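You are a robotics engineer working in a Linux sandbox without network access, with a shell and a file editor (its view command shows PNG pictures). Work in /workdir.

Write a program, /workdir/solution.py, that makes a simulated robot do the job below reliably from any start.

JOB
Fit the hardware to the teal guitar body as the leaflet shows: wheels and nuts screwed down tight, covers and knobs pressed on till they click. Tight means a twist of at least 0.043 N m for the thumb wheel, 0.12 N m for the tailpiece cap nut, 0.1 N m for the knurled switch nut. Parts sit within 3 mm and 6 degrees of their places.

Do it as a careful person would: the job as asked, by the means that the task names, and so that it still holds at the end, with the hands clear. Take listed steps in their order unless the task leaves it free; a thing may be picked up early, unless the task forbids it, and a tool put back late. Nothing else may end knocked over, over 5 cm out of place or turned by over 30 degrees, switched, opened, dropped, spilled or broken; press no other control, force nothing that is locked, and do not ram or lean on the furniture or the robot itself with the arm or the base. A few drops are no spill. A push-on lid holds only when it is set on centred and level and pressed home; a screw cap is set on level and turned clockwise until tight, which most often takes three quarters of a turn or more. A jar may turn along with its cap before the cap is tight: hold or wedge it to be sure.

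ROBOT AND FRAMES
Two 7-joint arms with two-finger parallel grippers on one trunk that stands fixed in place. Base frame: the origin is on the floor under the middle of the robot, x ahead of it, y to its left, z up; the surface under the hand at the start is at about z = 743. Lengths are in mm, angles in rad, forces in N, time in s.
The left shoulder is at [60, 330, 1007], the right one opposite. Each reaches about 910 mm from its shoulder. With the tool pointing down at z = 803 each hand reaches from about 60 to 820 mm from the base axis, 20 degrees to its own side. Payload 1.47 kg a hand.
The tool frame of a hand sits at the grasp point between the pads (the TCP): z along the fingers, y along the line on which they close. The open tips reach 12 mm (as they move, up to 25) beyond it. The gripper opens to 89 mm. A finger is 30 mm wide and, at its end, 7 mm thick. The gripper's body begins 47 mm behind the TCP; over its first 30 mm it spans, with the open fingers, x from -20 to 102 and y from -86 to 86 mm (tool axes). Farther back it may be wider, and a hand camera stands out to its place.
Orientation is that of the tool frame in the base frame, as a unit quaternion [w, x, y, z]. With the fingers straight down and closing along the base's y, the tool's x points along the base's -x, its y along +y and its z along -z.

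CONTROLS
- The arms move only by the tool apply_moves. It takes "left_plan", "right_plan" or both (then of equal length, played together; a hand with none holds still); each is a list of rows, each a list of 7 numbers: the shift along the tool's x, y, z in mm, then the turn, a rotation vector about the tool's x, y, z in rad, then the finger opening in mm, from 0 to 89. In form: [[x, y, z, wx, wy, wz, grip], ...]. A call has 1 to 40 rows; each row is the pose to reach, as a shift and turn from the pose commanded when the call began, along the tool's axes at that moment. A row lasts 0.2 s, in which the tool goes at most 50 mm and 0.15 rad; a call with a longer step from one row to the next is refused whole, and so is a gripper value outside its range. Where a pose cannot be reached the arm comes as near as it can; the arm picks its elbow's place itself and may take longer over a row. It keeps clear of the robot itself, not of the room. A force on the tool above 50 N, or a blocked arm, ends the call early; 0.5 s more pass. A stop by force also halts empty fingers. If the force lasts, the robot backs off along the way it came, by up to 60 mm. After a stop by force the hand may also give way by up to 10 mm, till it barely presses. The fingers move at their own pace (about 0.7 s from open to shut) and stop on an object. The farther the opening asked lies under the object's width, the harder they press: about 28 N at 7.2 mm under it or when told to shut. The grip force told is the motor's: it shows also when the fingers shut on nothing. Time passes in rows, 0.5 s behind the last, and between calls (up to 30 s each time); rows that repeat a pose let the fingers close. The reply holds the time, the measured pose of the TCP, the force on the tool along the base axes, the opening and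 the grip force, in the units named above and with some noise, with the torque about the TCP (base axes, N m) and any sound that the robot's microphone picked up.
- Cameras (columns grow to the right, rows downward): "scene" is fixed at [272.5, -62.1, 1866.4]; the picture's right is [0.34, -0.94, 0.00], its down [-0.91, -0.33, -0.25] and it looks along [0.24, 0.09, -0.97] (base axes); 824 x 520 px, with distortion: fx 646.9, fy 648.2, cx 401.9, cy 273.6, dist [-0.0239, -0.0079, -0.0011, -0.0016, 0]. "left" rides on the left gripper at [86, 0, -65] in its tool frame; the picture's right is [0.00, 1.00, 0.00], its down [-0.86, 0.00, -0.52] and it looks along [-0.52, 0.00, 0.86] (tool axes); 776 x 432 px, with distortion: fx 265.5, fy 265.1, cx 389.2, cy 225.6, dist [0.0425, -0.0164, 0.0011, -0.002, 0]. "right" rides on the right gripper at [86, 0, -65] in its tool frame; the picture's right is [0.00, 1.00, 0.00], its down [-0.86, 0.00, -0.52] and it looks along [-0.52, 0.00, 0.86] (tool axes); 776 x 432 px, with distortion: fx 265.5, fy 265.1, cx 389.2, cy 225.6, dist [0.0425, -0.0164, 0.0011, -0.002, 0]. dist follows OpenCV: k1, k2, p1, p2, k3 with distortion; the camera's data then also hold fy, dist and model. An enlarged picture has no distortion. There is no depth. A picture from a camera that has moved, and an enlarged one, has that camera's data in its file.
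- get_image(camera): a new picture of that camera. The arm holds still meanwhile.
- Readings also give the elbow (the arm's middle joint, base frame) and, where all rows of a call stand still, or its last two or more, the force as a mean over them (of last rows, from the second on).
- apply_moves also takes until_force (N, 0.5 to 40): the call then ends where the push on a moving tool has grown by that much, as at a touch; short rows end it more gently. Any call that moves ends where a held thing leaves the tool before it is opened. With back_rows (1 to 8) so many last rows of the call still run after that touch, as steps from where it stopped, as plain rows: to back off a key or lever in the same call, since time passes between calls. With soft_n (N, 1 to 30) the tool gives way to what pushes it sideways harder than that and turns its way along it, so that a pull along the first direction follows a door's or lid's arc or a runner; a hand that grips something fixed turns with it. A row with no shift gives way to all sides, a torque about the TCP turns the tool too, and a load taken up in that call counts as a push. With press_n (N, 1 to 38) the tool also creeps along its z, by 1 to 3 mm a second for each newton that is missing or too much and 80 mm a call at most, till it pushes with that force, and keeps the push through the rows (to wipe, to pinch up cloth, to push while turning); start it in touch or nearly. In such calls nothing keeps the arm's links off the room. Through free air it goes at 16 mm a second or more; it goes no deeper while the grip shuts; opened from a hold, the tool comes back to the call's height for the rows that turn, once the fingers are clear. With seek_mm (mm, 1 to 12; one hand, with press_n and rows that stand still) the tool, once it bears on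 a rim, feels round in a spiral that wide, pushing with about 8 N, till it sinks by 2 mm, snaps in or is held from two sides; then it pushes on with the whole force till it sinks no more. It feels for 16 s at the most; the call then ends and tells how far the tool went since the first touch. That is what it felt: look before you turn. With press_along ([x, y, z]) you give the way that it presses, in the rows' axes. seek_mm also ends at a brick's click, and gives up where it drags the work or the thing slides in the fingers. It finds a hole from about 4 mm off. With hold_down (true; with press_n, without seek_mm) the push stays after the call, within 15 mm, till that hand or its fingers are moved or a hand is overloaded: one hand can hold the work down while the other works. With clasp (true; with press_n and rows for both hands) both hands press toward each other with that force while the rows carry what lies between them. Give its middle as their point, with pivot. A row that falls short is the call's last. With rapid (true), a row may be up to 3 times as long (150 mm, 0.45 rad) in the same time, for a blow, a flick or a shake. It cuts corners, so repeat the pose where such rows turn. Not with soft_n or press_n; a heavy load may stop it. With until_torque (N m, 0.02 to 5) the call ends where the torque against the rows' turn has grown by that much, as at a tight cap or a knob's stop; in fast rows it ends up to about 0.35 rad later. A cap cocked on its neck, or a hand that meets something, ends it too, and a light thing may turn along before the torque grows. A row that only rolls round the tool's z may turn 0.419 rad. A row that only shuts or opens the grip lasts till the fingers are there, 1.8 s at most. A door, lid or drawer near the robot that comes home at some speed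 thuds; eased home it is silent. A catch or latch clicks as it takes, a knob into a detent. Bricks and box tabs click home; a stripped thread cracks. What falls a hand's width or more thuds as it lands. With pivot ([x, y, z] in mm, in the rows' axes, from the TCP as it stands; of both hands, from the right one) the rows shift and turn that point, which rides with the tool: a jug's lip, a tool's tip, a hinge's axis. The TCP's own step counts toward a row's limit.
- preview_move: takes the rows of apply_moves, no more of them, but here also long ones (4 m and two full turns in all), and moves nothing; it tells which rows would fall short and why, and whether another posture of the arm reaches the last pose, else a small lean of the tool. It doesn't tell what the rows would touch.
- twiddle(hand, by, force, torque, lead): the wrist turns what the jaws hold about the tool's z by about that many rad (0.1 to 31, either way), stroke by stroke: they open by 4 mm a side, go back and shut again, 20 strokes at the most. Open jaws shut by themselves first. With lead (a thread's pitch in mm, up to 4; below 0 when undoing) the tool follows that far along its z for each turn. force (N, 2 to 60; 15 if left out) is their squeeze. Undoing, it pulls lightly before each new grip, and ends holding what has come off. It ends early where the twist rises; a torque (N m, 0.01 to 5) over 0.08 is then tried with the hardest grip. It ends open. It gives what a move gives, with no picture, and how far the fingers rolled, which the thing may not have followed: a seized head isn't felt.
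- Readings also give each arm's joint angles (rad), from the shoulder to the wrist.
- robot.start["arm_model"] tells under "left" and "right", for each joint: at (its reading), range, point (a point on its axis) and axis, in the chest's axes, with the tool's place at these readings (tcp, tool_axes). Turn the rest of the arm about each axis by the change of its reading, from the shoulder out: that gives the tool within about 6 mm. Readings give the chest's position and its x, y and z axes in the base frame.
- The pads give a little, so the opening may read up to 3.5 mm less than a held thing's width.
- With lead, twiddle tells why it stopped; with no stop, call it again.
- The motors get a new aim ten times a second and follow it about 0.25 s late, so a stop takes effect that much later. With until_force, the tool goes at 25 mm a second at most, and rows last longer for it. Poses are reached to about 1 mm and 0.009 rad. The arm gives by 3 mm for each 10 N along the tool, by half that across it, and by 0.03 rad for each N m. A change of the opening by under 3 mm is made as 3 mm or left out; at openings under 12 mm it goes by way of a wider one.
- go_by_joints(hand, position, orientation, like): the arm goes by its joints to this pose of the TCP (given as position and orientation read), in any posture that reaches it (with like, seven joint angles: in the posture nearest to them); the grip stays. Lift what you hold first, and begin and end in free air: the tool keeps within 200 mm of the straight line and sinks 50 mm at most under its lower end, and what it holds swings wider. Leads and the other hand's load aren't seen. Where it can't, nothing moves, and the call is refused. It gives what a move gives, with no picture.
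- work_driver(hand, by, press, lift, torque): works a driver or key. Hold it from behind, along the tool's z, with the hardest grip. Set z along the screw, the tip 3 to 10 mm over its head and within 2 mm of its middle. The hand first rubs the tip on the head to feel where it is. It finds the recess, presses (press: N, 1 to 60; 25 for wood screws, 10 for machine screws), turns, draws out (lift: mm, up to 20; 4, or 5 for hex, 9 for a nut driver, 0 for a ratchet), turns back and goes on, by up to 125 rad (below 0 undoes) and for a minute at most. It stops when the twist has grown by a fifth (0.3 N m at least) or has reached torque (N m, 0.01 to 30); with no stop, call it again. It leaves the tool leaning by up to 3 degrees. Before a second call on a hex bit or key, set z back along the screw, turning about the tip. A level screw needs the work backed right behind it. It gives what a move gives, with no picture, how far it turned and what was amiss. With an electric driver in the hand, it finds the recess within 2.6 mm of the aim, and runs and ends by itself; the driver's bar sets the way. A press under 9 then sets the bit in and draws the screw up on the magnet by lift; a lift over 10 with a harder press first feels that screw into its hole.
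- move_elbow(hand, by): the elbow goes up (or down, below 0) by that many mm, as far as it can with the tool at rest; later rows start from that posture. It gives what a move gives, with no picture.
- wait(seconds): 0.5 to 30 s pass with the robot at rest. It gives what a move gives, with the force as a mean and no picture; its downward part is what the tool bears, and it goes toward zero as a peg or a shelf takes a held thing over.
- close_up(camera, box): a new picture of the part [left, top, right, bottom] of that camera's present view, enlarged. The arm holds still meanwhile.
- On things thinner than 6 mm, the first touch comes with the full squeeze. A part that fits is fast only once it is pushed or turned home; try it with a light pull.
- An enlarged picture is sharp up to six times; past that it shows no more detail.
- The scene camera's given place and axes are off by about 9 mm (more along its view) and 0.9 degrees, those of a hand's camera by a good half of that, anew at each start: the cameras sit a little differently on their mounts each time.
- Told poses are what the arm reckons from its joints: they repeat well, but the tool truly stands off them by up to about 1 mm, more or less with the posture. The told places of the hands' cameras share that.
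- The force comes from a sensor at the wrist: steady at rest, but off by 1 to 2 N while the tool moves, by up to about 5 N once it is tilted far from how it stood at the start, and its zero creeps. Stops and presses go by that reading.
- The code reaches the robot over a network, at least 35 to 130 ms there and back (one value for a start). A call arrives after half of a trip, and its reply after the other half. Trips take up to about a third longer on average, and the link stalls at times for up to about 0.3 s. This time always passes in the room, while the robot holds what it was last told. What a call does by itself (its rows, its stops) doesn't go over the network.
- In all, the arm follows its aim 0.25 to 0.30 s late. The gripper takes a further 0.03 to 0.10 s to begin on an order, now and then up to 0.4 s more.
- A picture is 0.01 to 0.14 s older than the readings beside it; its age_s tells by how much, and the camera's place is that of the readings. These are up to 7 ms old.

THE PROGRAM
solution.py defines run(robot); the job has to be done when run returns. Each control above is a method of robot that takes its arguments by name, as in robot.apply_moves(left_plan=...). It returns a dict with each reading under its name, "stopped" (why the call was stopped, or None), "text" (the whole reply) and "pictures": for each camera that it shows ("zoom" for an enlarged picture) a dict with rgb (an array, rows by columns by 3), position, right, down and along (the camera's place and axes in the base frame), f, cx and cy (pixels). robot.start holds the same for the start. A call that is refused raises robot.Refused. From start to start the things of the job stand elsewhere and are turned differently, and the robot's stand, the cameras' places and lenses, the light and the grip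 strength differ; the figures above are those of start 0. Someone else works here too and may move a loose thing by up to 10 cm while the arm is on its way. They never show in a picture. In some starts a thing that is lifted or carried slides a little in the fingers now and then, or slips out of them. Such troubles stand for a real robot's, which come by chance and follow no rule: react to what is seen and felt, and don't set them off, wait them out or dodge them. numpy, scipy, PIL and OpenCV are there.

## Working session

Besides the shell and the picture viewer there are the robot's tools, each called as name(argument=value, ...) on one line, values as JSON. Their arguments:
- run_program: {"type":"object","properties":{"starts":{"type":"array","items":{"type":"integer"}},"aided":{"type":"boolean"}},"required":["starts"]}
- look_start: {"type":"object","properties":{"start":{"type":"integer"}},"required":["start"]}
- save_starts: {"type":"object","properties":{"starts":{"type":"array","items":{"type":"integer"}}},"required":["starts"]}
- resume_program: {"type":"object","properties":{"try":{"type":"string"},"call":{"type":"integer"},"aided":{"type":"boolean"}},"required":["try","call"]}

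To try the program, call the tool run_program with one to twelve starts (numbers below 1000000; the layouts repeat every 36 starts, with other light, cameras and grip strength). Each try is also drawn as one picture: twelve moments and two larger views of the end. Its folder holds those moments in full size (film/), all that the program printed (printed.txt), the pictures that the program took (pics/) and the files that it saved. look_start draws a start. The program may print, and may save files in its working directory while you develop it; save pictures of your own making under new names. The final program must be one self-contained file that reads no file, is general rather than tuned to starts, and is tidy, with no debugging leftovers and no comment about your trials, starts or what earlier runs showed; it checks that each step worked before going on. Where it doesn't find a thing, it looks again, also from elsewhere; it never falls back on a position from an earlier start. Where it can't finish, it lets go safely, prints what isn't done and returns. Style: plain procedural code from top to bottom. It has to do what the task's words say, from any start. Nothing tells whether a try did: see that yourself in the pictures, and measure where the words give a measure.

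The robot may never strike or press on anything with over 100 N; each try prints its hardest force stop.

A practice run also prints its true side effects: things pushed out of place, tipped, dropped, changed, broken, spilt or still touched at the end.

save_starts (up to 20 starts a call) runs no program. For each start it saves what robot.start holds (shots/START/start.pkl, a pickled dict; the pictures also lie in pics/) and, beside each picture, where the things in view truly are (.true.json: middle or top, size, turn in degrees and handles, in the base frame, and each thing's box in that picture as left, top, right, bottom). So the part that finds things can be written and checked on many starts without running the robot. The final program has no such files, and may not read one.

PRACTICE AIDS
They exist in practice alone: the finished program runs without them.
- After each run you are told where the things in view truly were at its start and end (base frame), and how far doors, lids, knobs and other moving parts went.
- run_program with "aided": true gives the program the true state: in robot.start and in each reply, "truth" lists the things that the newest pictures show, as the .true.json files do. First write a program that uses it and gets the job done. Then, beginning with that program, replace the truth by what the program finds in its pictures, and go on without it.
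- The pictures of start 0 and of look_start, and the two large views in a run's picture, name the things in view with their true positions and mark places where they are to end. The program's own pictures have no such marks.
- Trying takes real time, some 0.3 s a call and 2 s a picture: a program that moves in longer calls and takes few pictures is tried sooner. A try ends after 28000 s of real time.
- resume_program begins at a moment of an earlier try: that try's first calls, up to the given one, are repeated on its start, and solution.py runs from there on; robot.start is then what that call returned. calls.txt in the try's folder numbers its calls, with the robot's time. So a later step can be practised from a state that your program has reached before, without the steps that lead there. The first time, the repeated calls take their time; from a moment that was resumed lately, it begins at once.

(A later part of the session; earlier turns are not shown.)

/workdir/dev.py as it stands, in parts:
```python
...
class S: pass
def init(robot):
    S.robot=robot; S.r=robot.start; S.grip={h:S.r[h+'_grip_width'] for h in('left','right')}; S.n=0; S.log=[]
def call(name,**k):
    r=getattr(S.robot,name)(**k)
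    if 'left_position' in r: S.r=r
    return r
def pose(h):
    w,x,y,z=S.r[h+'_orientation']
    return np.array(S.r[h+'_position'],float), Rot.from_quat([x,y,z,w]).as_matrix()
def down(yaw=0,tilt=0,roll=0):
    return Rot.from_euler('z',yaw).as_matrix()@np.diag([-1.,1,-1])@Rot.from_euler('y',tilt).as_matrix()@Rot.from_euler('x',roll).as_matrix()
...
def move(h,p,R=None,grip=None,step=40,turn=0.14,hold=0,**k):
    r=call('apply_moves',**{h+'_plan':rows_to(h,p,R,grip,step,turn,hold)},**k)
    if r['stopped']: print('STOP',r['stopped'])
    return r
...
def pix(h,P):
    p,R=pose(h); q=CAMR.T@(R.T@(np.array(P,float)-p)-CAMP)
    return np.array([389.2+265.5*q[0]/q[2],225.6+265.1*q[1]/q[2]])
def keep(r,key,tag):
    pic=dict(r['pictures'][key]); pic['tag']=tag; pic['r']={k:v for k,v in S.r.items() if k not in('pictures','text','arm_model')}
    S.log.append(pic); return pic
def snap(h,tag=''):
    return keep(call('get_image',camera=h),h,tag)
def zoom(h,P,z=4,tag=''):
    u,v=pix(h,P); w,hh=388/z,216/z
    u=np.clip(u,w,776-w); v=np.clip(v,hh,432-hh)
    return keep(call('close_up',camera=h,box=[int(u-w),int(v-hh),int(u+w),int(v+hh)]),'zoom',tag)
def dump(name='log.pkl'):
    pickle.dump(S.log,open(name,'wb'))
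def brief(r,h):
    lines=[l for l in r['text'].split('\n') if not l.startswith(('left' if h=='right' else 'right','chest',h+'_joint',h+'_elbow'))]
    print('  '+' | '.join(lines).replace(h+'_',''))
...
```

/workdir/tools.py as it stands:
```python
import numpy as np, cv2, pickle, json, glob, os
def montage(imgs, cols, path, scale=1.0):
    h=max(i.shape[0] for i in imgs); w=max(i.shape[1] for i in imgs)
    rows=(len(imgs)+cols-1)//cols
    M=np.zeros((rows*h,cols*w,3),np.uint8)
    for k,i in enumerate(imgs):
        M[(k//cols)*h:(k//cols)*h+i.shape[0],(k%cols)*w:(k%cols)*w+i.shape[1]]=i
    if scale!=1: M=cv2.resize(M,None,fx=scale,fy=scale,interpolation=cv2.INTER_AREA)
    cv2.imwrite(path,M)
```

```bash
cd /workdir; head -c 2500 runs/004_start0/printed.txt; ls runs/004_start0 runs/004_start0/pics | tr '\n' ' '; ls; python3 -c "
from tools import *
f=sorted(glob.glob('runs/004_start0/pics/*zoom.png'))
montage([cv2.imread(x) for x in f[:6]],2,'tmp/a.png')
montage([cv2.imread(x) for x in f[6:]+sorted(glob.glob('runs/004_start0/pics/*left.png'))[-1:]],2,'tmp/b.png')
"
```

```text
time: 2.0
left_position: [419.8, 329.9, 1031.1]
left_orientation: [0.0, 0.0, 1.0, 0.0]
left_wrist_force: [0.2, -0.4, -0.1]
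left_wrist_torque: [0.05, 0.02, 0.01]
left_grip_width: 88.8
left_finger_force: 0.1
left_joint angles: [-0.925, -0.579, 0.73, 2.236, 0.382, 1.375, 2.782]
left_elbow: [11.0, 206.9, 1274.1]
right_position: [379.5, -329.9, 999.4]
right_orientation: [0.001, 0.0, 1.0, 0.002]
right_wrist_force: [0.4, -0.4, -0.2]
right_wrist_torque: [0.06, 0.06, 0.0]
right_grip_width: 88.8
right_finger_force: 0.1
right_joint angles: [0.571, -0.616, -0.466, 2.438, -0.271, 1.276, -2.88]
right_elbow: [-38.1, -420.9, 1273.0]
right joints allow a turn about the tool's z of: [6.283, -1.222]
chest position: [-0.0, 0.1, 1007.0]
chest axes: [[1.0, -0.0001, -0.0001], [0.0001, 1.0, 0.0], [0.0001, 0.0, 1.0]]
dict_keys(['stopped', 'text', 'time', 'left_position', 'left_orientation', 'left_wrist_force', 'left_wrist_torque', 'left_grip_width', 'left_finger_force', 'left_joint angles', 'left_elbow', 'right_position', 'right_orientation', 'right_wrist_force', 'right_wrist_torque', 'right_grip_width', 'right_finger_force', 'right_joint angles', 'right_elbow', "right joints allow a turn about the tool's z of", 'chest position', 'chest axes', 'truth', 'pictures']) [] 1.2056307792663574
  time: 5.6 | position: [697.3, 200.7, 787.5] | orientation: [0.0, 0.0, 1.0, 0.0] | wrist_force: [0.3, 0.1, -0.4] | wrist_torque: [-0.01, 0.05, 0.0] | grip_width: 88.8 | finger_force: 0.0 | left joints allow a turn about the tool's z of: [6.283, -0.175]
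1.0043342113494873
  time: 11.4 | position: [391.3, 240.3, 791.4] | orientation: [0.0, 0.0, 1.0, 0.0] | wrist_force: [0.1, -0.1, 0.2] | wrist_torque: [0.02, 0.02, 0.01] | grip_width: 88.8 | finger_force: 0.0 | left joints allow a turn about the tool's z of: [6.283, -0.349]
1.2516050338745117
  time: 15.8 | position: [675.3, 355.3, 791.7] | orientation: [-0.002, 0.001, 1.0, 0.0] | wrist_force: [0.0, 0.1, 0.5] | wrist_torque: [-0.02, 0.01, 0.01] | grip_width: 88.8 | finger_force: 0.1 | left joints allow a turn about the tool's z of: [5.934, -0.524]
0.6533498764038086
  time: 20.8 | position: [629.5, 265.7, 792.0] | orientation: [-0.002, 0.001, 1.0, -0.002] | wrist_force: [0.0, 0.3, 0.0] | wrist_torque: [-0.03, 0.01, 0.0] | grip_width: 88.8 | finger_force: 0.0 | left joints allow a turn about the tool's z of: [6.283, -0.349]
0.7079846858978271
  time: 24.1 | position: [543.6, 283.0, 801.0] | orientation: [-0.004, -0.002, 1.0, 0.002] | wrist_force: [-0.runs/004_start0: calls.txt film film.png log.pkl pics printed.txt solution.py  runs/004_start0/pics: 000_left.json 000_left.png 000_right.json 000_right.png 000_scene.json 000_scene.png 005_zoom.json 005_zoom.png 010_zoom.json 010_zoom.png 014_zoom.json 014_zoom.png 019_zoom.json 019_zoom.png 024_zoom.json 024_zoom.png 028_zoom.json 028_zoom.png 033_zoom.json 033_zoom.png 038_zoom.json 038_zoom.png 042_zoom.json 042_zoom.png 046_left.json 046_left.png 050_zoom.json 050_zoom.png dev.py
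e1.py
pics
runs
shots
solution.py
start0
tmp
tools.py
```

View /workdir/tmp/a.png

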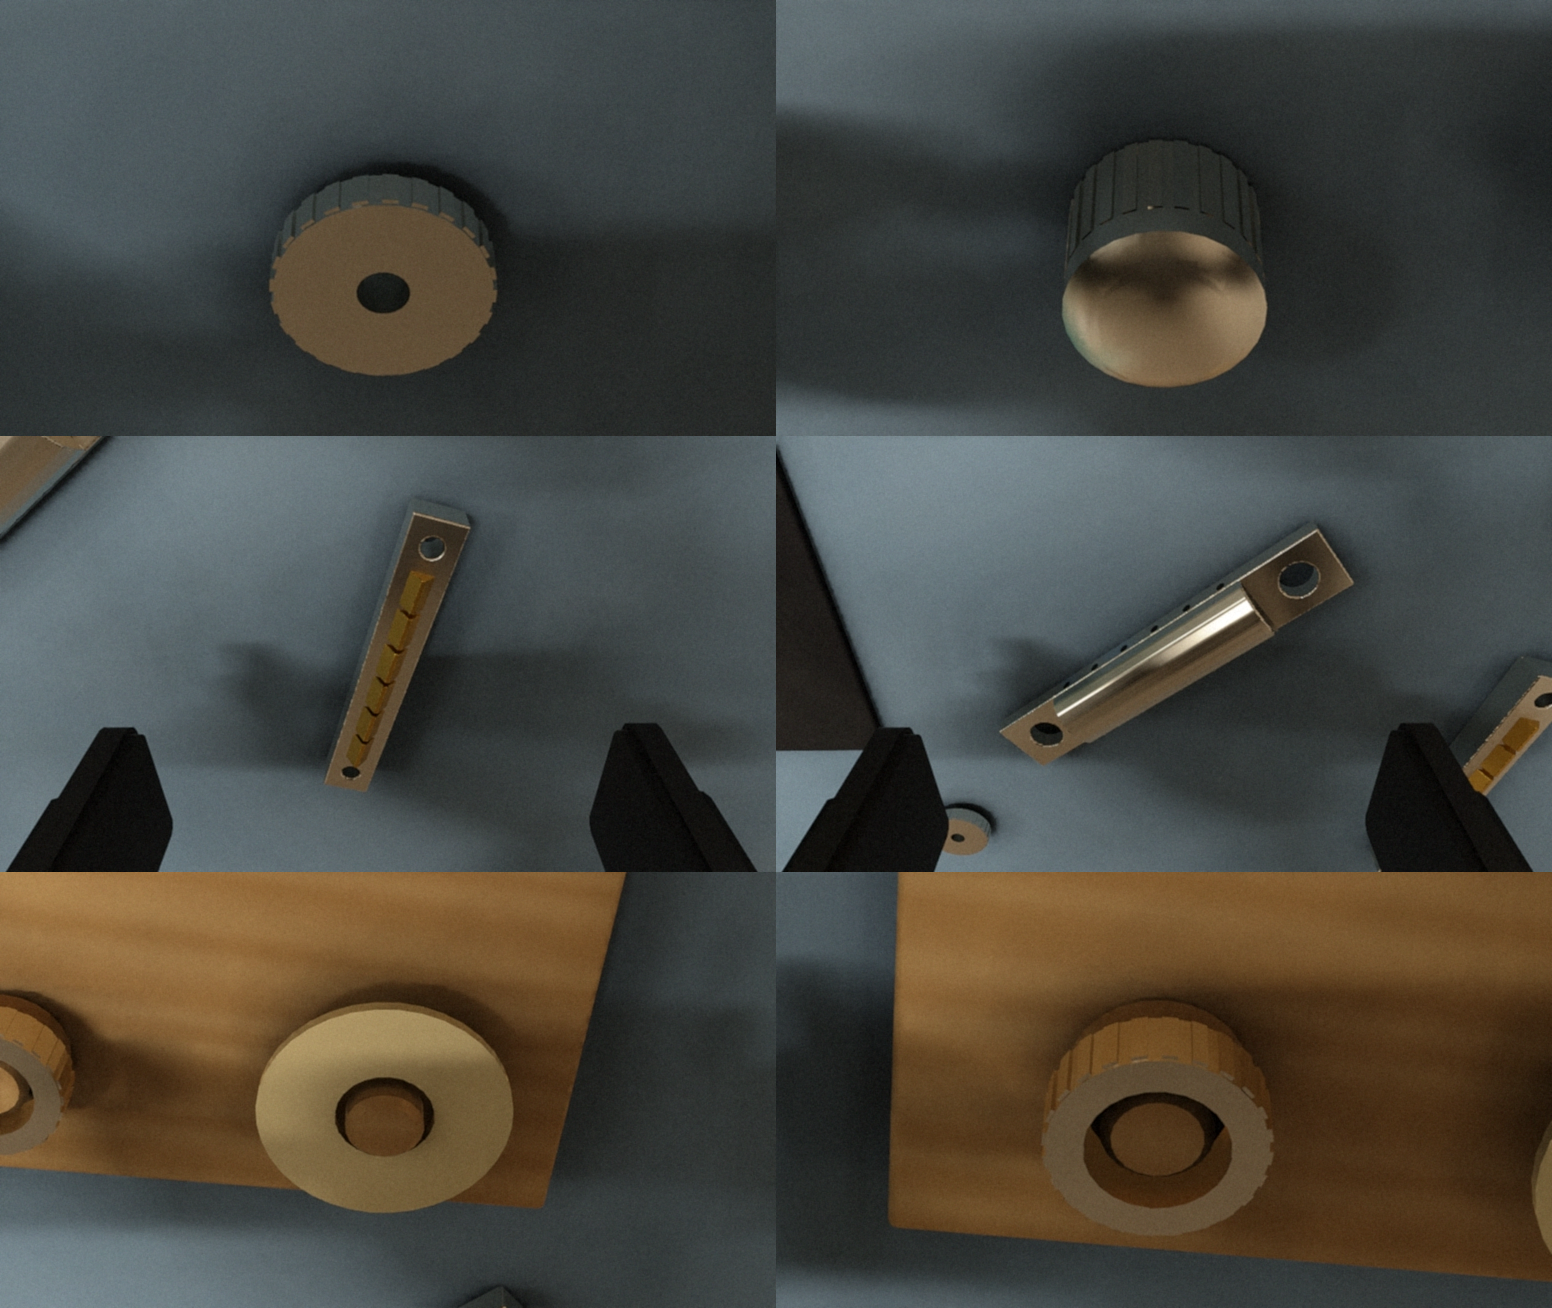

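View /workdir/tmp/b.png

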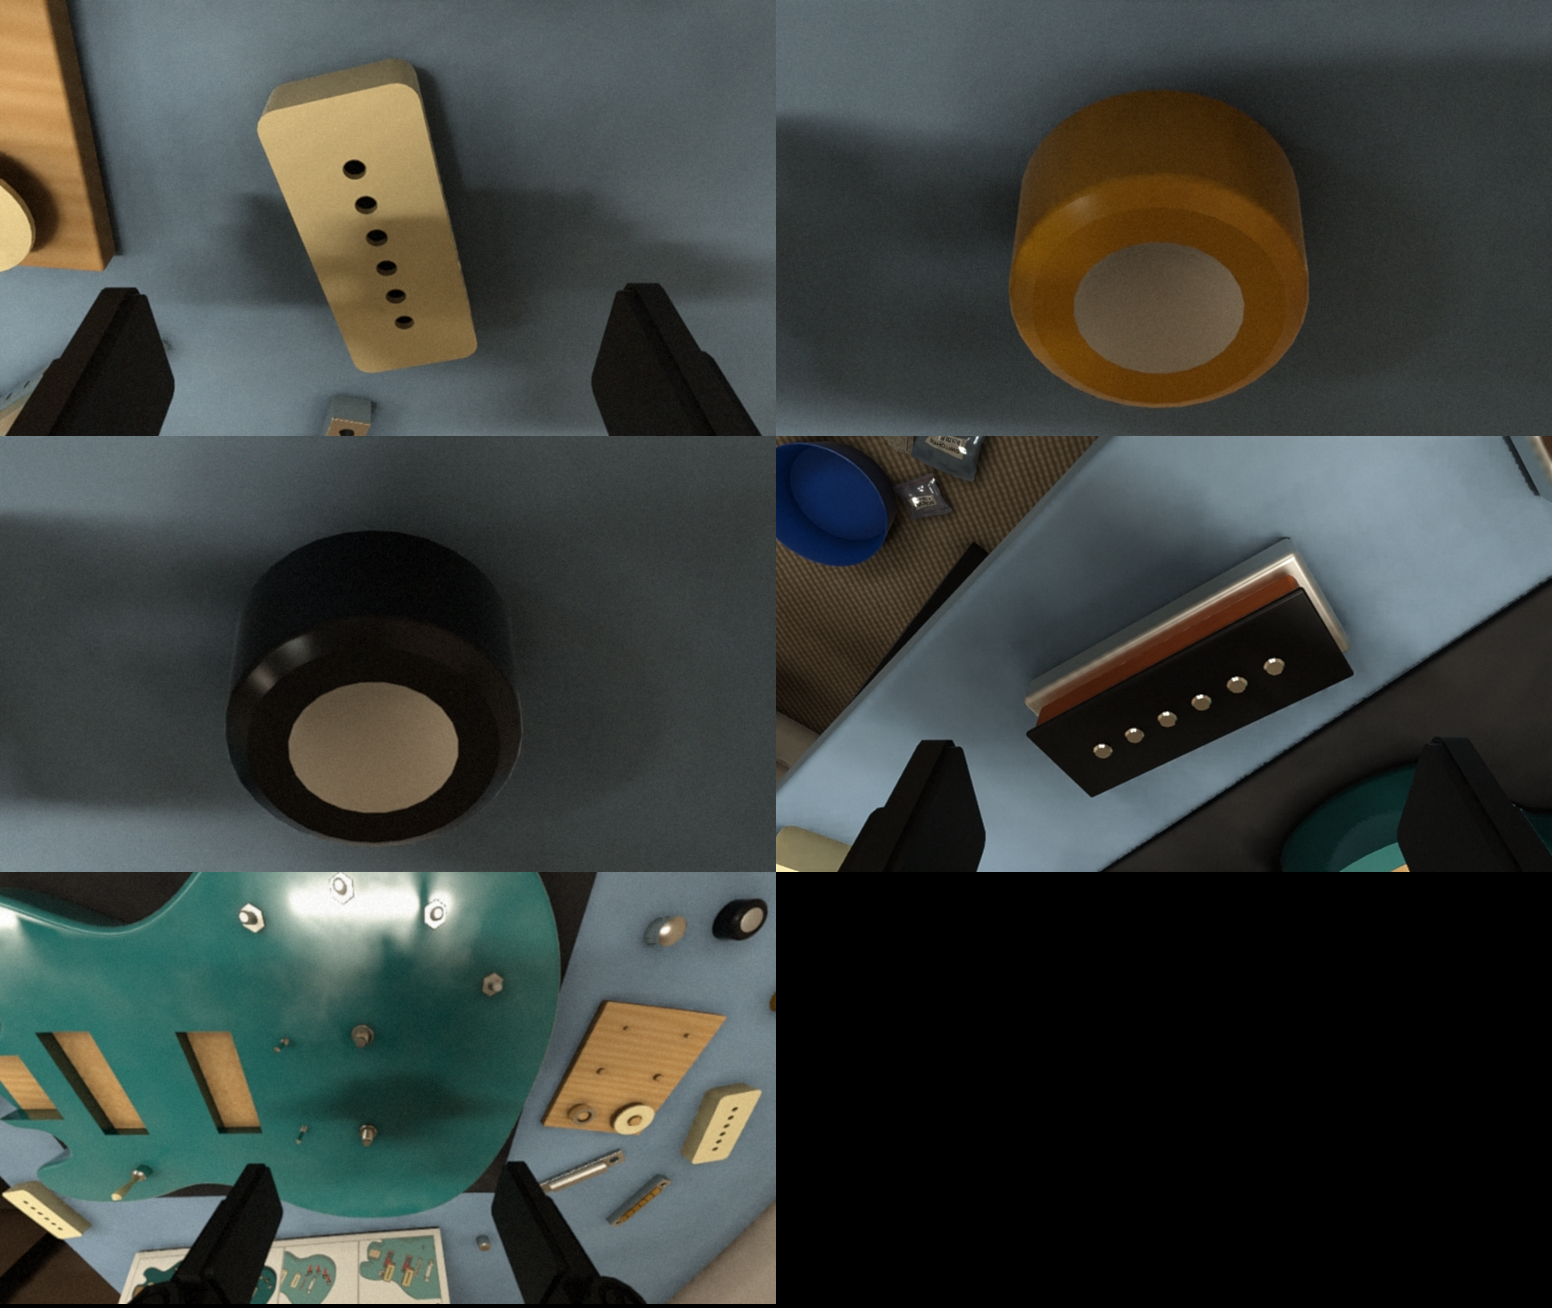

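```bash
cd /workdir; cat > e2.py <<'EOF'
def run(robot):
    init(robot)
    move('right',[380,-330,1000],down())
    move('left',[480,50,900],down())
    p=snap('left')
    def hit(p,u,v,z):
        d=p['along']+p['right']*(u-p['cx'])/p['f']+p['down']*(v-p['cy'])/p['f']
        return p['position']+d*(z-p['position'][2])/d[2]
    F={'post0':(283,173),'post1':(302,262),'stud0':(363,164),'stud1':(368,262),'pot0':(252,45),'pot3':(492,112),'switch':(141,301),'cav0':(218,210),'cav1':(90,210)}
    for k,(u,v) in F.items():
        P=hit(p,u,v,790); print(k,P)
        for yaw in (0,-1.57,-3.14) if k in('post0','stud0','switch','pot0') else (0,-1.57):
            move('left',P+[0,0,50],down(yaw)); move('left',P+[0,0,50],down(yaw))
            zoom('left',P,2 if 'cav' in k else 4 if k=='switch' else 6,k)
    move('left',[480,200,950],down())
    move('left',[480,330,1000],down())
    move('right',[600,-100,930],down(0,0.5))
    p=snap('right')
    for box in ([200,200,400,320],[330,200,530,320],[200,280,400,400],[330,280,530,400]):
        keep(call('close_up',camera='right',box=box),'zoom','leaf')
    dump()
EOF
cat dev.py e2.py > solution.py
```

```text
(no output)
```

run_program(starts=[0], aided=true)

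```text
start 0: the program ran to its end; ended at 83 s after 77 calls; force stops 0; side effects: none; picture: runs/005_start0/film.png
truly, at the start (base frame, mm): saddle bridge middle [675.0, 356.0, 746.0], turned -106.0 degrees; tailpiece middle [629.0, 266.0, 746.0], turned -143.0 degrees; switch ring middle [543.0, 283.0, 756.0], turned -97.0 degrees; soapbar pickup middle [354.0, -321.0, 751.0], turned -94.0 degrees; soapbar pickup middle [491.0, -335.0, 751.0], turned -102.0 degrees; knurled switch nut middle [537.0, 233.0, 756.0], turned -97.0 degrees; soapbar cover middle [556.0, 380.0, 747.0], turned -77.0 degrees; thumb wheel middle [697.0, 200.0, 743.0], turned 56.0 degrees; tailpiece cap nut middle [391.0, 240.0, 747.0], turned 170.0 degrees; soapbar cover middle [678.0, -356.0, 747.0], turned -79.0 degrees; thumb wheel middle [297.0, -65.0, 743.0], turned -63.0 degrees; tailpiece cap nut middle [759.0, 183.0, 747.0], turned 177.0 degrees; gold knob middle [434.0, 370.0, 747.0], turned 65.0 degrees; black knob middle [383.0, 291.0, 747.0], turned -74.0 degrees; gold knob middle [333.0, 271.0, 747.0], turned -149.0 degrees; black knob middle [322.0, 335.0, 747.0], turned 23.0 degrees
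truly, at the end (base frame, mm): saddle bridge middle [675.0, 356.0, 746.0], turned -106.0 degrees; tailpiece middle [629.0, 266.0, 746.0], turned -143.0 degrees; switch ring middle [543.0, 283.0, 756.0], turned -97.0 degrees; soapbar pickup middle [354.0, -321.0, 751.0], turned -94.0 degrees; soapbar pickup middle [491.0, -335.0, 751.0], turned -102.0 degrees; knurled switch nut middle [537.0, 233.0, 756.0], turned -97.0 degrees; soapbar cover middle [556.0, 380.0, 747.0], turned -77.0 degrees; thumb wheel middle [697.0, 200.0, 743.0], turned 56.0 degrees; tailpiece cap nut middle [391.0, 240.0, 747.0], turned 170.0 degrees; soapbar cover middle [678.0, -356.0, 747.0], turned -79.0 degrees; thumb wheel middle [297.0, -65.0, 743.0], turned -63.0 degrees; tailpiece cap nut middle [759.0, 183.0, 747.0], turned 177.0 degrees; gold knob middle [434.0, 370.0, 747.0], turned 65.0 degrees; black knob middle [383.0, 291.0, 747.0], turned -74.0 degrees; black knob middle [322.0, 335.0, 747.0], turned 23.0 degrees; guitar body middle [490.0, -51.0, 780.0], turned -90.0 degrees
post0 [456.94498716 -22.72936793 790.        ]
post1 [534.72671749 -22.80849517 790.        ]
stud0 [450.56495526  32.44725819 790.        ]
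stud1 [534.70744872  32.4547836  790.        ]
pot0 [384.25087585 -24.65382493 790.        ]
pot3 [417.93593387 112.84672377 790.        ]
switch [ 580.80554206 -179.58898611  790.        ]
cav0 [485.62222527 -76.77458185 790.        ]
cav1 [ 485.68994209 -171.5139881   790.        ]
```

```bash
cd /workdir; python3 -c "
from tools import *
f=sorted(glob.glob('runs/005_start0/pics/*zoom.png'))
print(len(f))
montage([cv2.imread(x) for x in f[:18]],3,'tmp/a.png',0.7)
montage([cv2.imread(x) for x in f[18:]],2,'tmp/b.png')
"
```

```text
26
```

View /workdir/tmp/a.png

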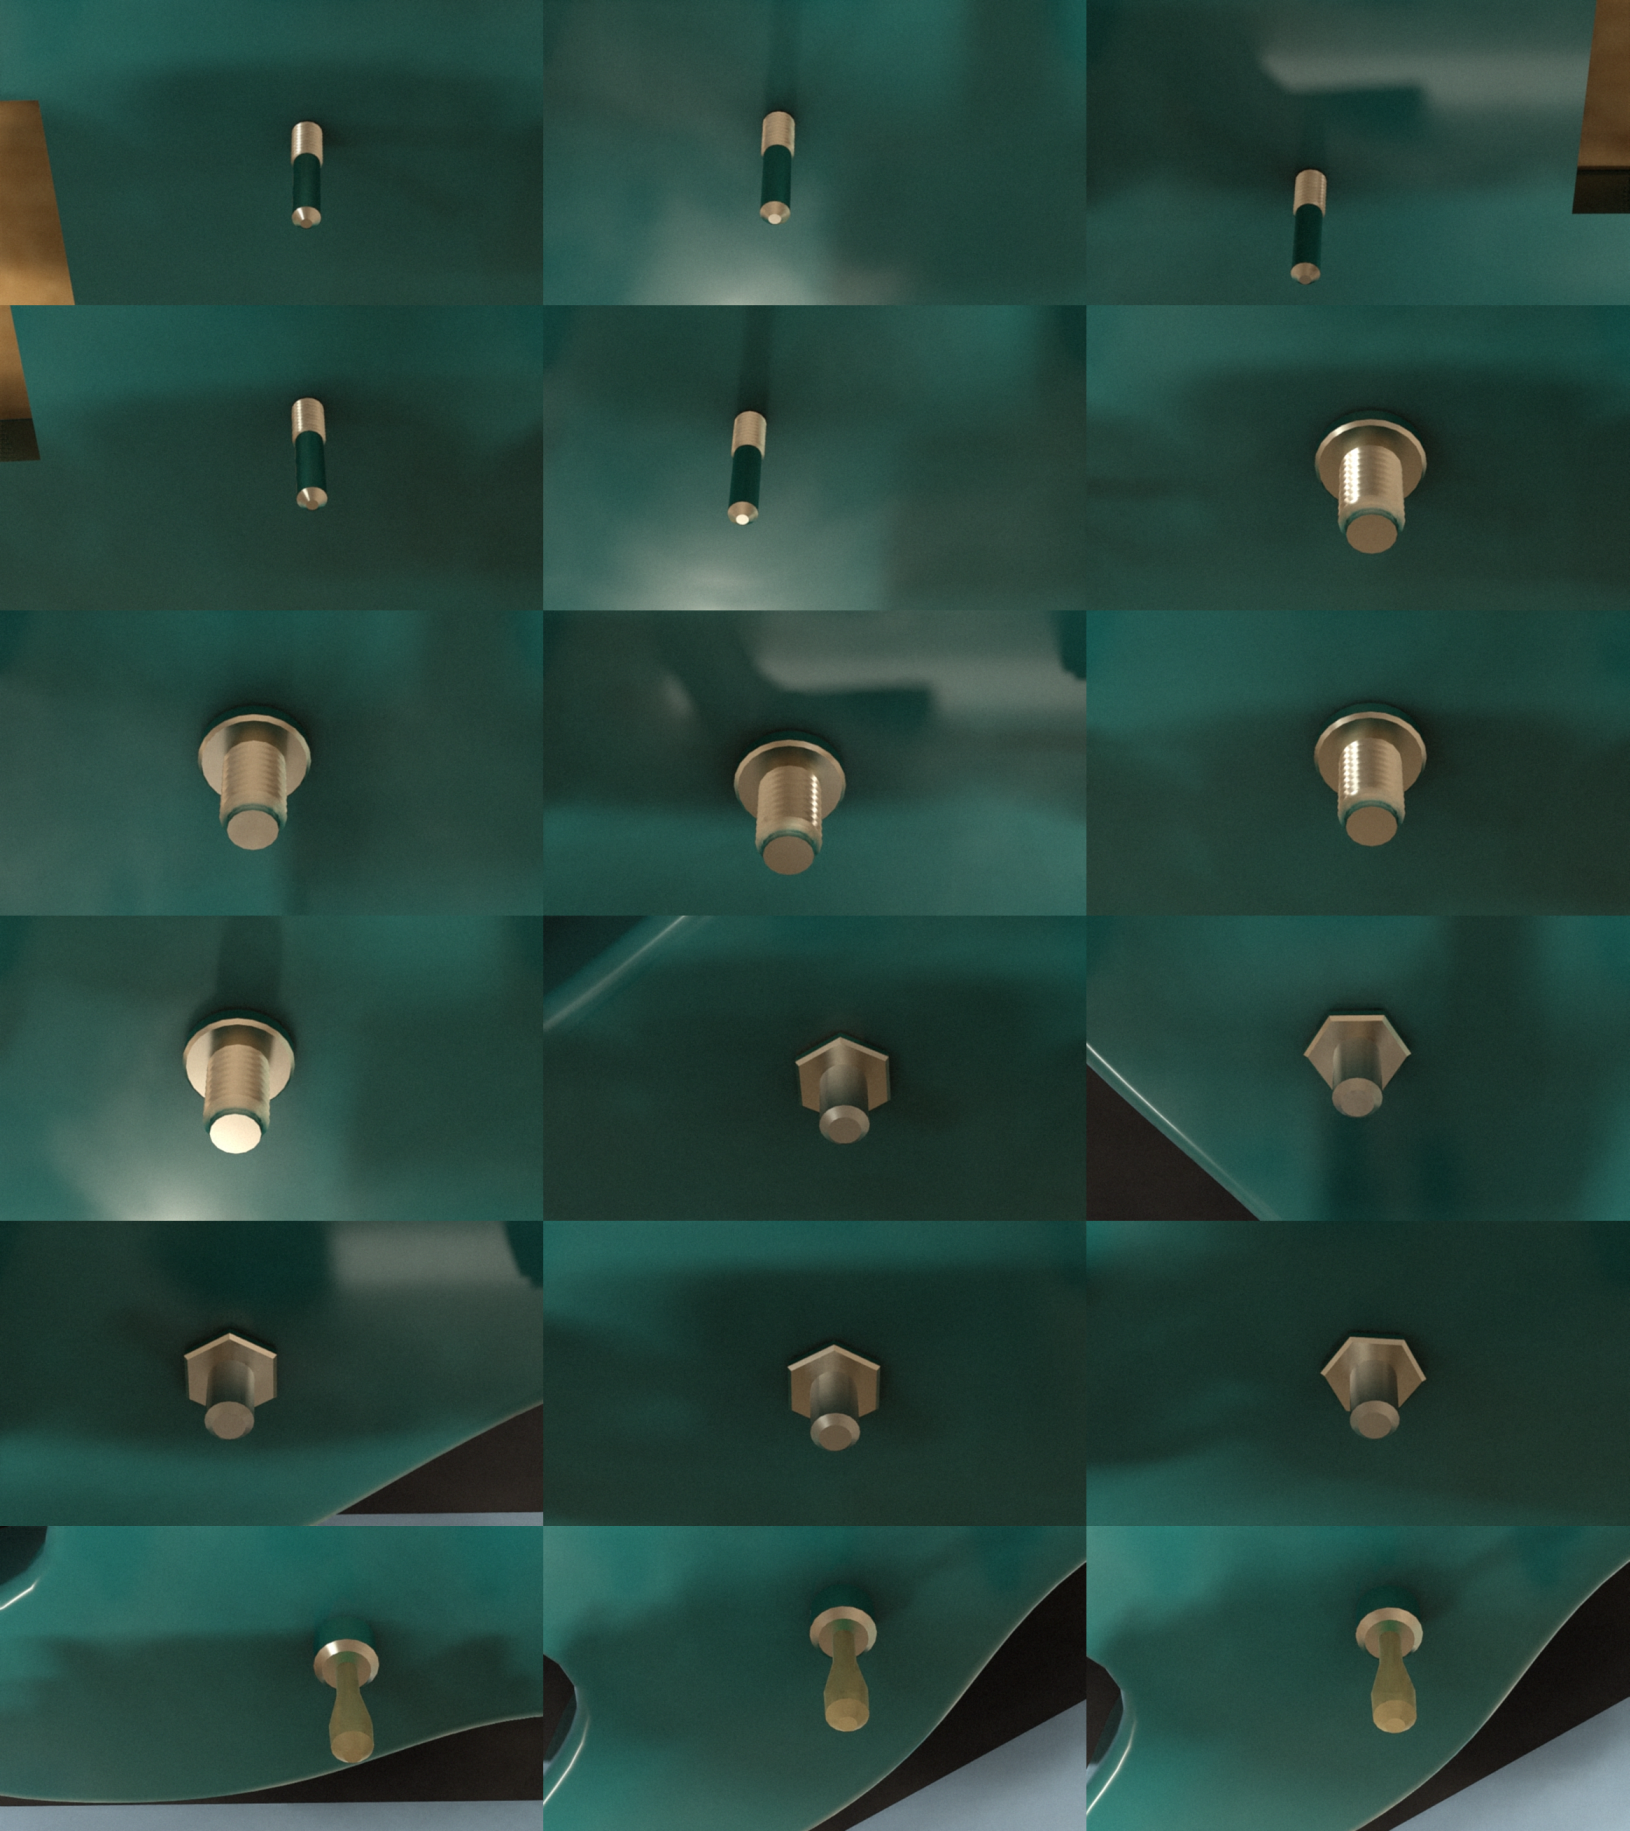

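View /workdir/tmp/b.png

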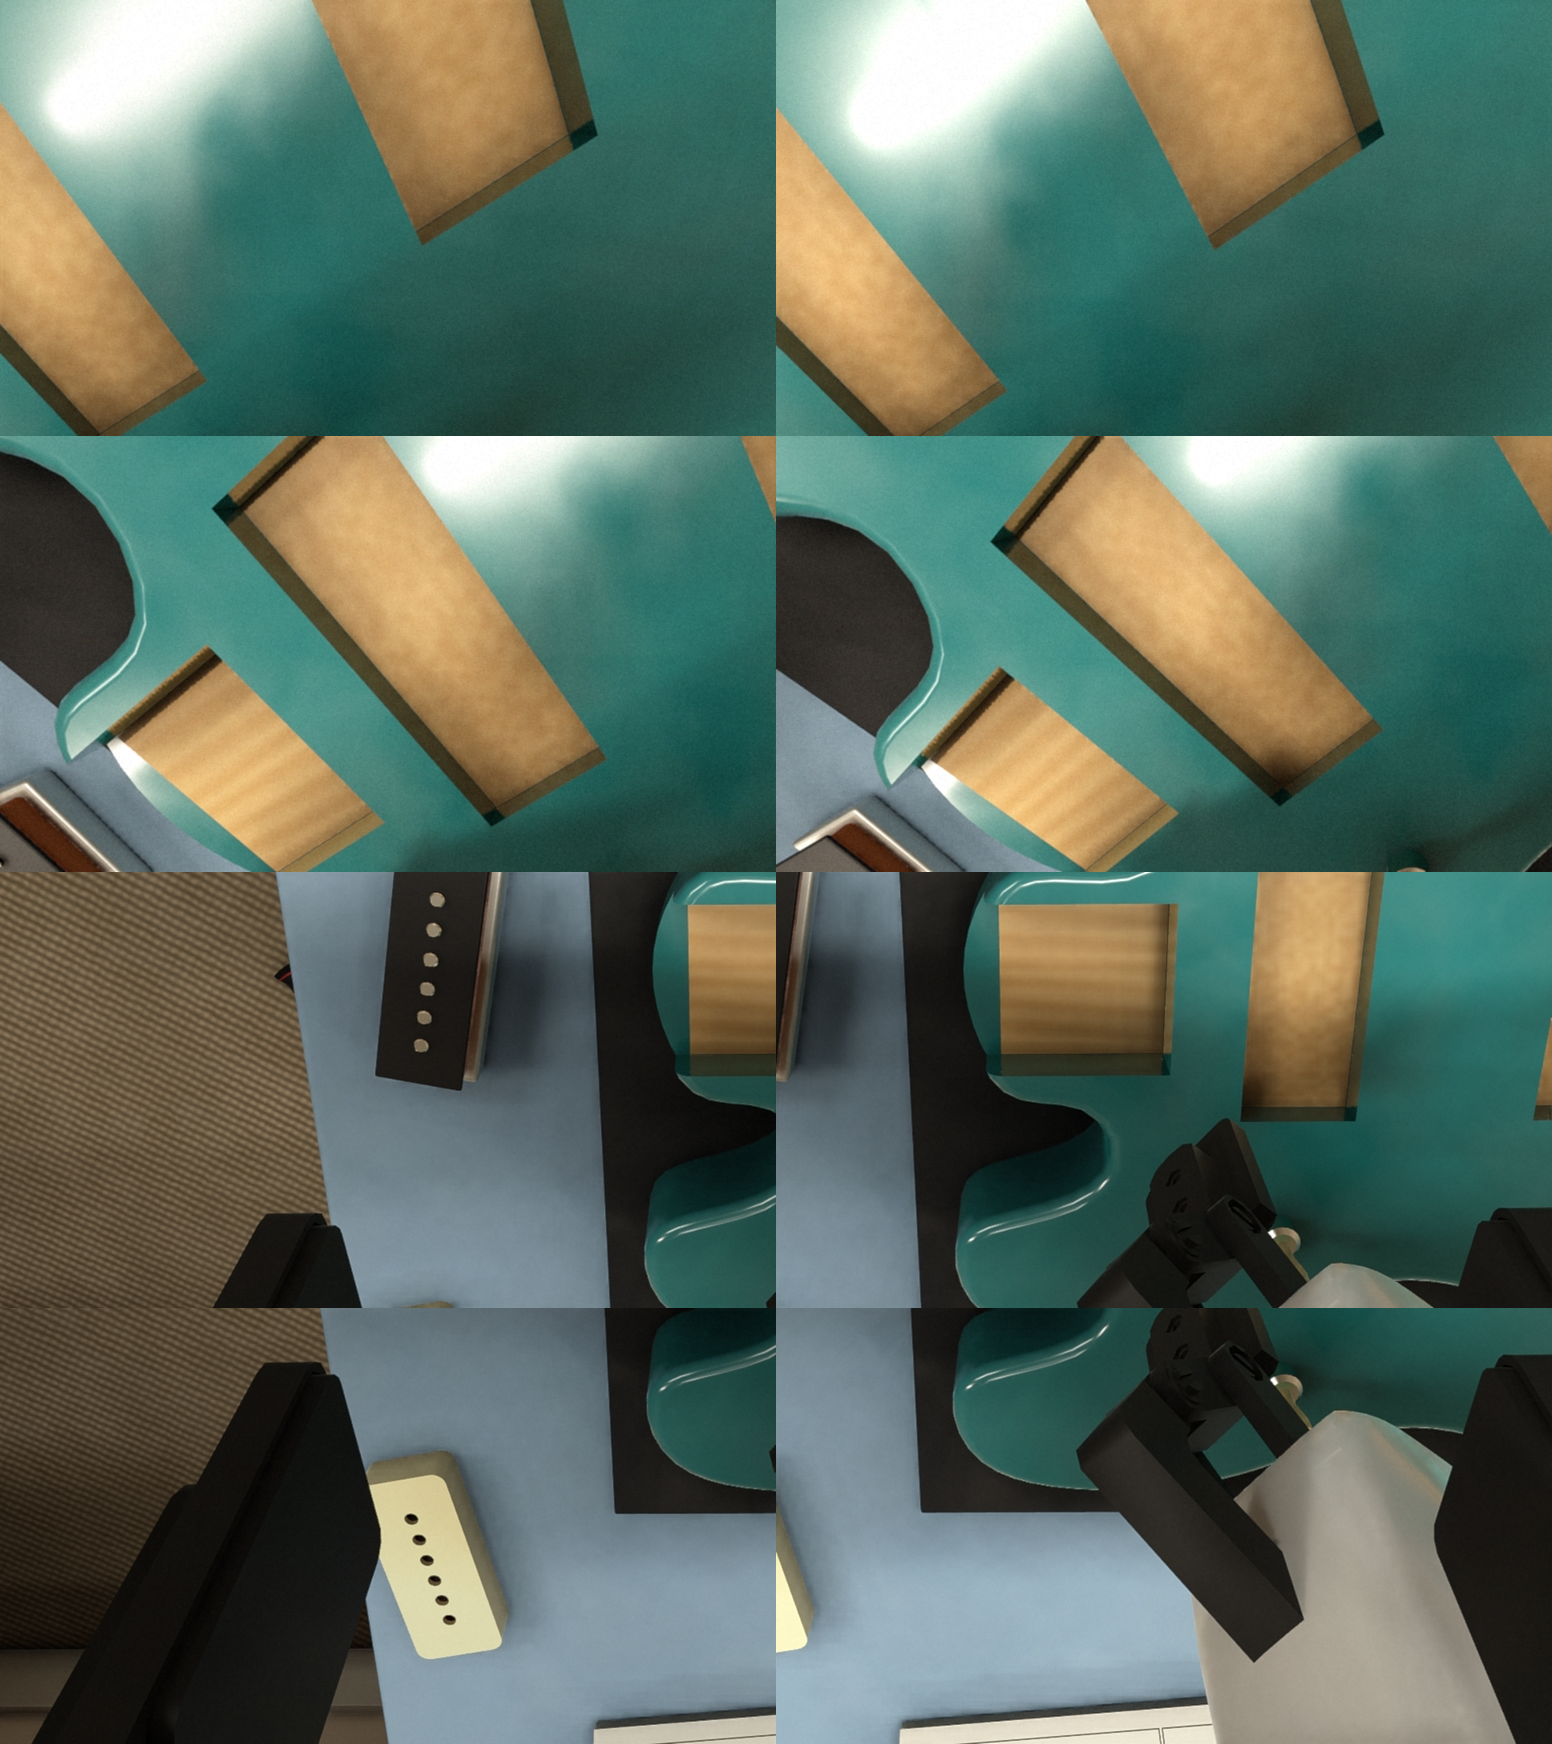

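```bash
cd /workdir; python3 -c "
from tools import *
L=pickle.load(open('runs/005_start0/log.pkl','rb'))
for p in L[13:]:
    r=p['r']; print(p['tag'],r['time'],r['left_position'],r['left_orientation'],r['left_joint angles'],r['right_position'],r['stopped'])
print([t for t in L[-1]['r']['truth'] if 'guitar' in t['name']])
print([t for p in L for t in p['r']['truth'] if 'guitar' in t['name']][:2])
print(set(t['name'] for p in L for t in p['r']['truth']))
"; sed -n 45,77p runs/005_start0/calls.txt | cut -c1-200
```

```text
pot0 56.6 [385.1, -24.0, 839.9] [0.002, 1.0, -0.001, 0.001] [-1.121, -1.672, 1.311, 2.056, 1.543, 1.845, -0.024] [379.7, -329.8, 1000.0] None
pot3 62.9 [417.6, 112.0, 840.0] [-0.003, -0.001, 1.0, -0.003] [-1.133, -0.428, 1.656, 2.37, 0.604, 0.831, -3.042] [379.7, -329.9, 999.9] None
pot3 65.2 [417.9, 112.2, 840.1] [0.0, 0.221, 0.975, -0.002] [-1.833, -0.045, 2.379, 2.405, 0.054, 0.703, -3.081] [379.8, -329.9, 999.9] None
switch 68.8 [576.3, -172.2, 840.3] [0.0, 0.003, 1.0, -0.002] [-2.304, -1.292, 2.78, 0.377, 0.349, 1.492, -2.442] [379.8, -329.8, 1000.0] None
switch 71.4 [575.9, -174.0, 839.9] [0.003, 0.333, 0.943, -0.002] [-2.351, -1.321, 3.021, 0.309, 0.119, 1.504, -3.067] [379.8, -329.8, 999.9] None
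switch 73.1 [575.1, -174.4, 839.6] [0.007, 0.336, 0.942, 0.001] [-2.351, -1.358, 3.016, 0.243, 0.115, 1.532, -3.067] [379.8, -329.8, 1000.0] None
cav0 74.7 [563.6, -161.6, 840.5] [0.002, 0.288, 0.958, 0.001] [-2.377, -1.515, 3.007, -0.059, 0.131, 1.682, -2.953] [379.8, -329.8, 999.9] None
cav0 76.4 [561.9, -160.0, 839.9] [0.0, 0.306, 0.952, 0.005] [-2.375, -1.517, 3.004, -0.061, 0.131, 1.691, -2.988] [379.7, -329.8, 1000.0] None
cav1 78.0 [556.4, -163.4, 840.8] [-0.002, 0.278, 0.961, 0.003] [-2.368, -1.52, 3.0, -0.075, 0.138, 1.702, -2.922] [379.8, -329.8, 999.9] None
cav1 79.7 [549.8, -167.0, 841.8] [-0.006, 0.336, 0.942, 0.006] [-2.361, -1.511, 2.936, -0.065, 0.201, 1.71, -3.035] [379.8, -329.8, 1000.0] None
 82.9 [550.8, -163.0, 843.6] [-0.013, 0.336, 0.942, 0.006] [-2.367, -1.501, 2.936, -0.051, 0.206, 1.719, -3.042] [465.4, -240.0, 971.9] None
leaf 82.9 [550.8, -163.0, 843.6] [-0.013, 0.336, 0.942, 0.006] [-2.367, -1.501, 2.936, -0.051, 0.206, 1.719, -3.042] [465.4, -240.0, 971.9] None
leaf 82.9 [550.8, -163.0, 843.6] [-0.013, 0.336, 0.942, 0.006] [-2.367, -1.501, 2.936, -0.051, 0.206, 1.719, -3.042] [465.4, -240.0, 971.9] None
leaf 82.9 [550.8, -163.0, 843.6] [-0.013, 0.336, 0.942, 0.006] [-2.367, -1.501, 2.936, -0.051, 0.206, 1.719, -3.042] [465.4, -240.0, 971.9] None
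leaf 82.9 [550.8, -163.0, 843.6] [-0.013, 0.336, 0.942, 0.006] [-2.367, -1.501, 2.936, -0.051, 0.206, 1.719, -3.042] [465.4, -240.0, 971.9] None
[]
[]
{'knurled switch nut', 'gold knob', 'black knob', 'soapbar pickup', 'switch ring', 'tailpiece', 'saddle bridge', 'thumb wheel', 'tailpiece cap nut', 'soapbar cover'}
45 63.0 s close_up
46 64.4 s apply_moves
47 65.2 s apply_moves
48 65.2 s close_up
49 68.0 s apply_moves
50 68.8 s apply_moves
51 68.8 s close_up
52 70.5 s apply_moves
53 71.4 s apply_moves
54 71.5 s close_up
55 72.3 s apply_moves
56 73.1 s apply_moves
57 73.1 s close_up
58 74.0 s apply_moves
59 74.7 s apply_moves
60 74.8 s close_up
61 75.6 s apply_moves
62 76.4 s apply_moves
63 76.4 s close_up
64 77.2 s apply_moves
65 78.0 s apply_moves
66 78.0 s close_up
67 78.8 s apply_moves
68 79.7 s apply_moves
69 79.8 s close_up
70 80.6 s apply_moves
71 81.3 s apply_moves
72 82.9 s apply_moves
73 82.9 s get_image
74 83.0 s close_up
75 83.0 s close_up
76 83.1 s close_up
77 83.2 s close_up
```

View /workdir/runs/005_start0/film.png

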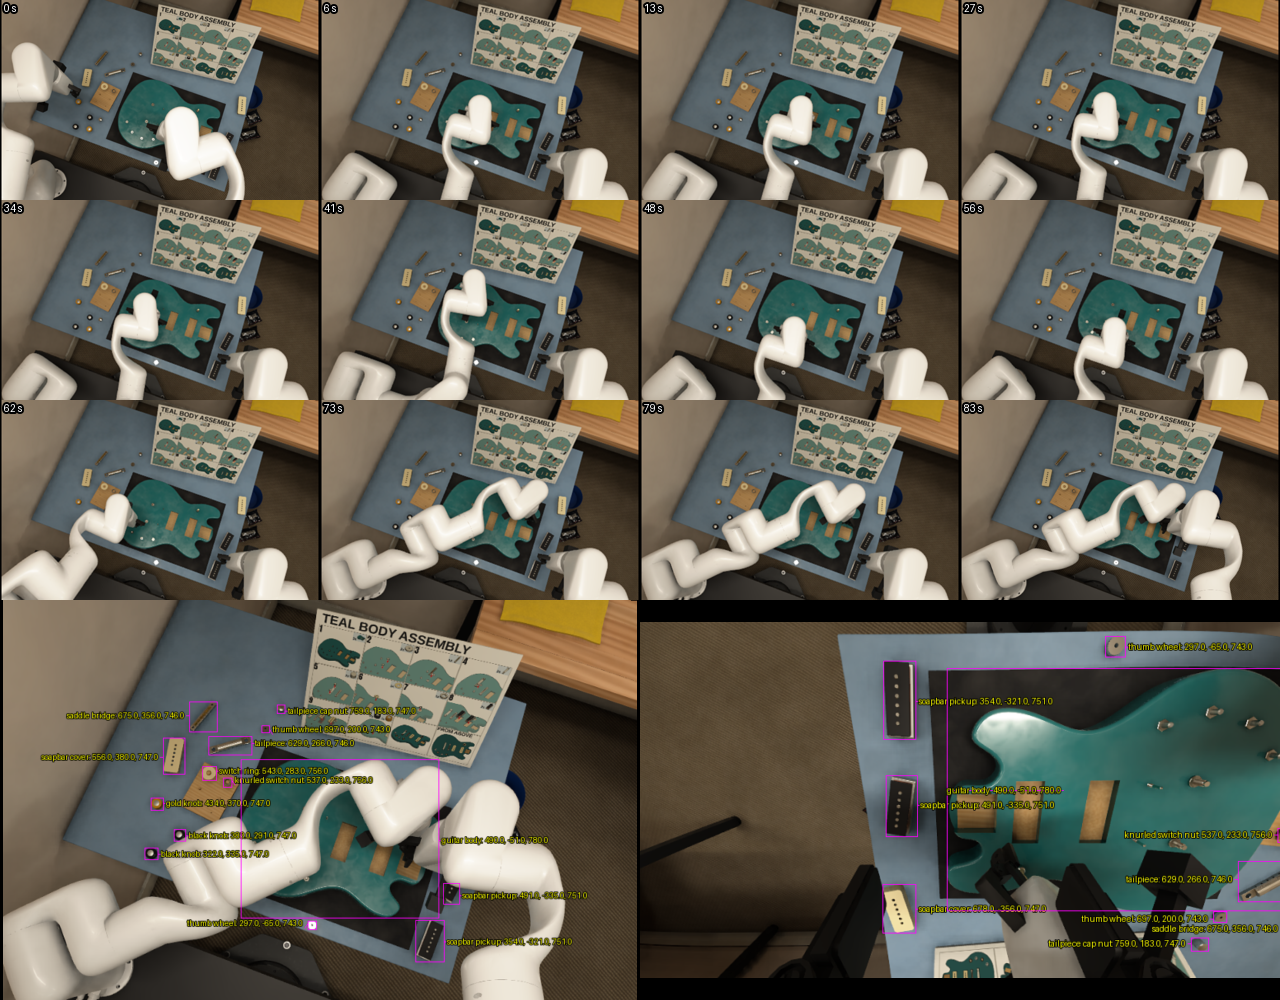

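```bash
cd /workdir
python3 -c "import torch" ; python3 -c "import numba"; pip list 2>/dev/null | head -40
cat >> dev.py <<'EOF'
SH={'left':np.array([60.,330,1007]),'right':np.array([60.,-330,1007])}
def wrap(a): return (a+np.pi)%(2*np.pi)-np.pi
def heading(R): return np.arctan2(-R[0,1],R[1,1])
def radial(h,p): return np.arctan2(p[1]-SH[h][1],p[0]-SH[h][0])
def Rz(a): return Rot.from_euler('z',a).as_matrix()
def goto(h,p,R=None,grip=None,step=40,fix=1):
    p=np.array(p,float); p0,R0=pose(h)
    if R is None: R=R0
    if grip is not None: S.grip[h]=grip
    j7=S.r[h+'_joint angles'][6]*(-1 if h=='left' else 1)
    dy=wrap(heading(R)-heading(R0))
    e=j7+wrap(radial(h,p)-radial(h,p0))-dy
    if abs(e)>np.pi+0.05: dy+=2*np.pi*np.sign(e)
    w=Rot.from_matrix(R0.T@Rz(-dy)@R).as_rotvec()
    n=int(max(1,np.ceil(np.linalg.norm(p-p0)/step),np.ceil((abs(dy)+np.linalg.norm(w))/0.14)))
    path=[(p0+(p-p0)*s,Rz(dy*s)@R0@Rot.from_rotvec(w*s).as_matrix()) for s in np.arange(1,n+1)/n]
    for i in range(0,n,20):
        q,Q=pose(h)
        rows=[[*map(float,Q.T@(a-q)),*map(float,Rot.from_matrix(Q.T@A).as_rotvec()),float(min(89,S.grip[h]))] for a,A in path[i:i+20]]
        r=call('apply_moves',**{h+'_plan':rows})
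        if r['stopped']: print('STOP',r['stopped']); return r
    for i in range(fix): r=move(h,p,R)
    q,Q=pose(h)
    if np.linalg.norm(q-p)>1.5: print('SHORT',h,p,q); brief(r,h)
    return r
EOF
cat > e3.py <<'EOF'
F={'post0':(456.9,-22.7),'post1':(531,-22.8),'stud0':(450.5,32.4),'stud1':(533,32.4),'pot0':(384,-24.6),'pot1':(371,24),'pot2':(383,72),'pot3':(418,112.8),'switch':(576,-172),'cav0':(490,-76.8),'cav1':(490,-171.5)}
def seen(h,P):
    u,v=pix(h,P); p,R=pose(h)
    return 40<u<736 and 30<v<300 and (R.T@(P-p))[2]>0
def run(robot):
    init(robot)
    goto('left',[350,400,1000],down(-0.8))
    for h in ('right','left'):
        for c,yaws in (([480,0,880],(0,-1.57,-3.14,-4.71)),([490,-120,880],(0,-3.14)) if h=='right' else ([420,60,860],(-1.57,-3.14))):
            for yaw in yaws:
                r=goto(h,c,down(yaw),fix=0)
                print(h,c,yaw,r[h+'_position'],r[h+'_orientation'],r[h+'_joint angles'],r[h+'_elbow'])
                for i in range(2):
                    r=move(h,c,down(yaw)); print('     ',r[h+'_position'],r[h+'_orientation'])
                snap(h,'wide')
                for k,xy in F.items():
                    P=np.array([*xy,792.])
                    if seen(h,P): zoom(h,P,2.2 if 'cav' in k else 4 if k=='switch' else 6,k)
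        if h=='right':
            for yaw in (-3.14,-1.57,-4.71):
                goto(h,[550,-172,860],down(yaw)); zoom(h,[576,-172,800],4,'switch')
            goto(h,[560,-100,950],down(0,-0.5)); snap(h,'leaf')
            for u,v in ((300,150),(450,150),(300,230),(450,230),(300,290),(450,290)):
                keep(call('close_up',camera=h,box=[u-90,v-50,u+90,v+50]),'zoom','leaf')
            goto(h,[350,-400,1000],down(-0.8))
    goto('left',[400,330,900],down(-1.57))
    for g in (89,60,35,19,0):
        move('left',[400,330,900],grip=g,hold=5); snap('left','finger%d'%g)
        keep(call('close_up',camera='left',box=[230,240,550,420]),'zoom','finger%d'%g)
    dump()
EOF
cat dev.py e3.py > solution.py
```

```text
Traceback (most recent call last):
  File "<string>", line 1, in <module>
    import torch
ModuleNotFoundError: No module named 'torch'
Traceback (most recent call last):
  File "<string>", line 1, in <module>
    import numba
ModuleNotFoundError: No module named 'numba'
```

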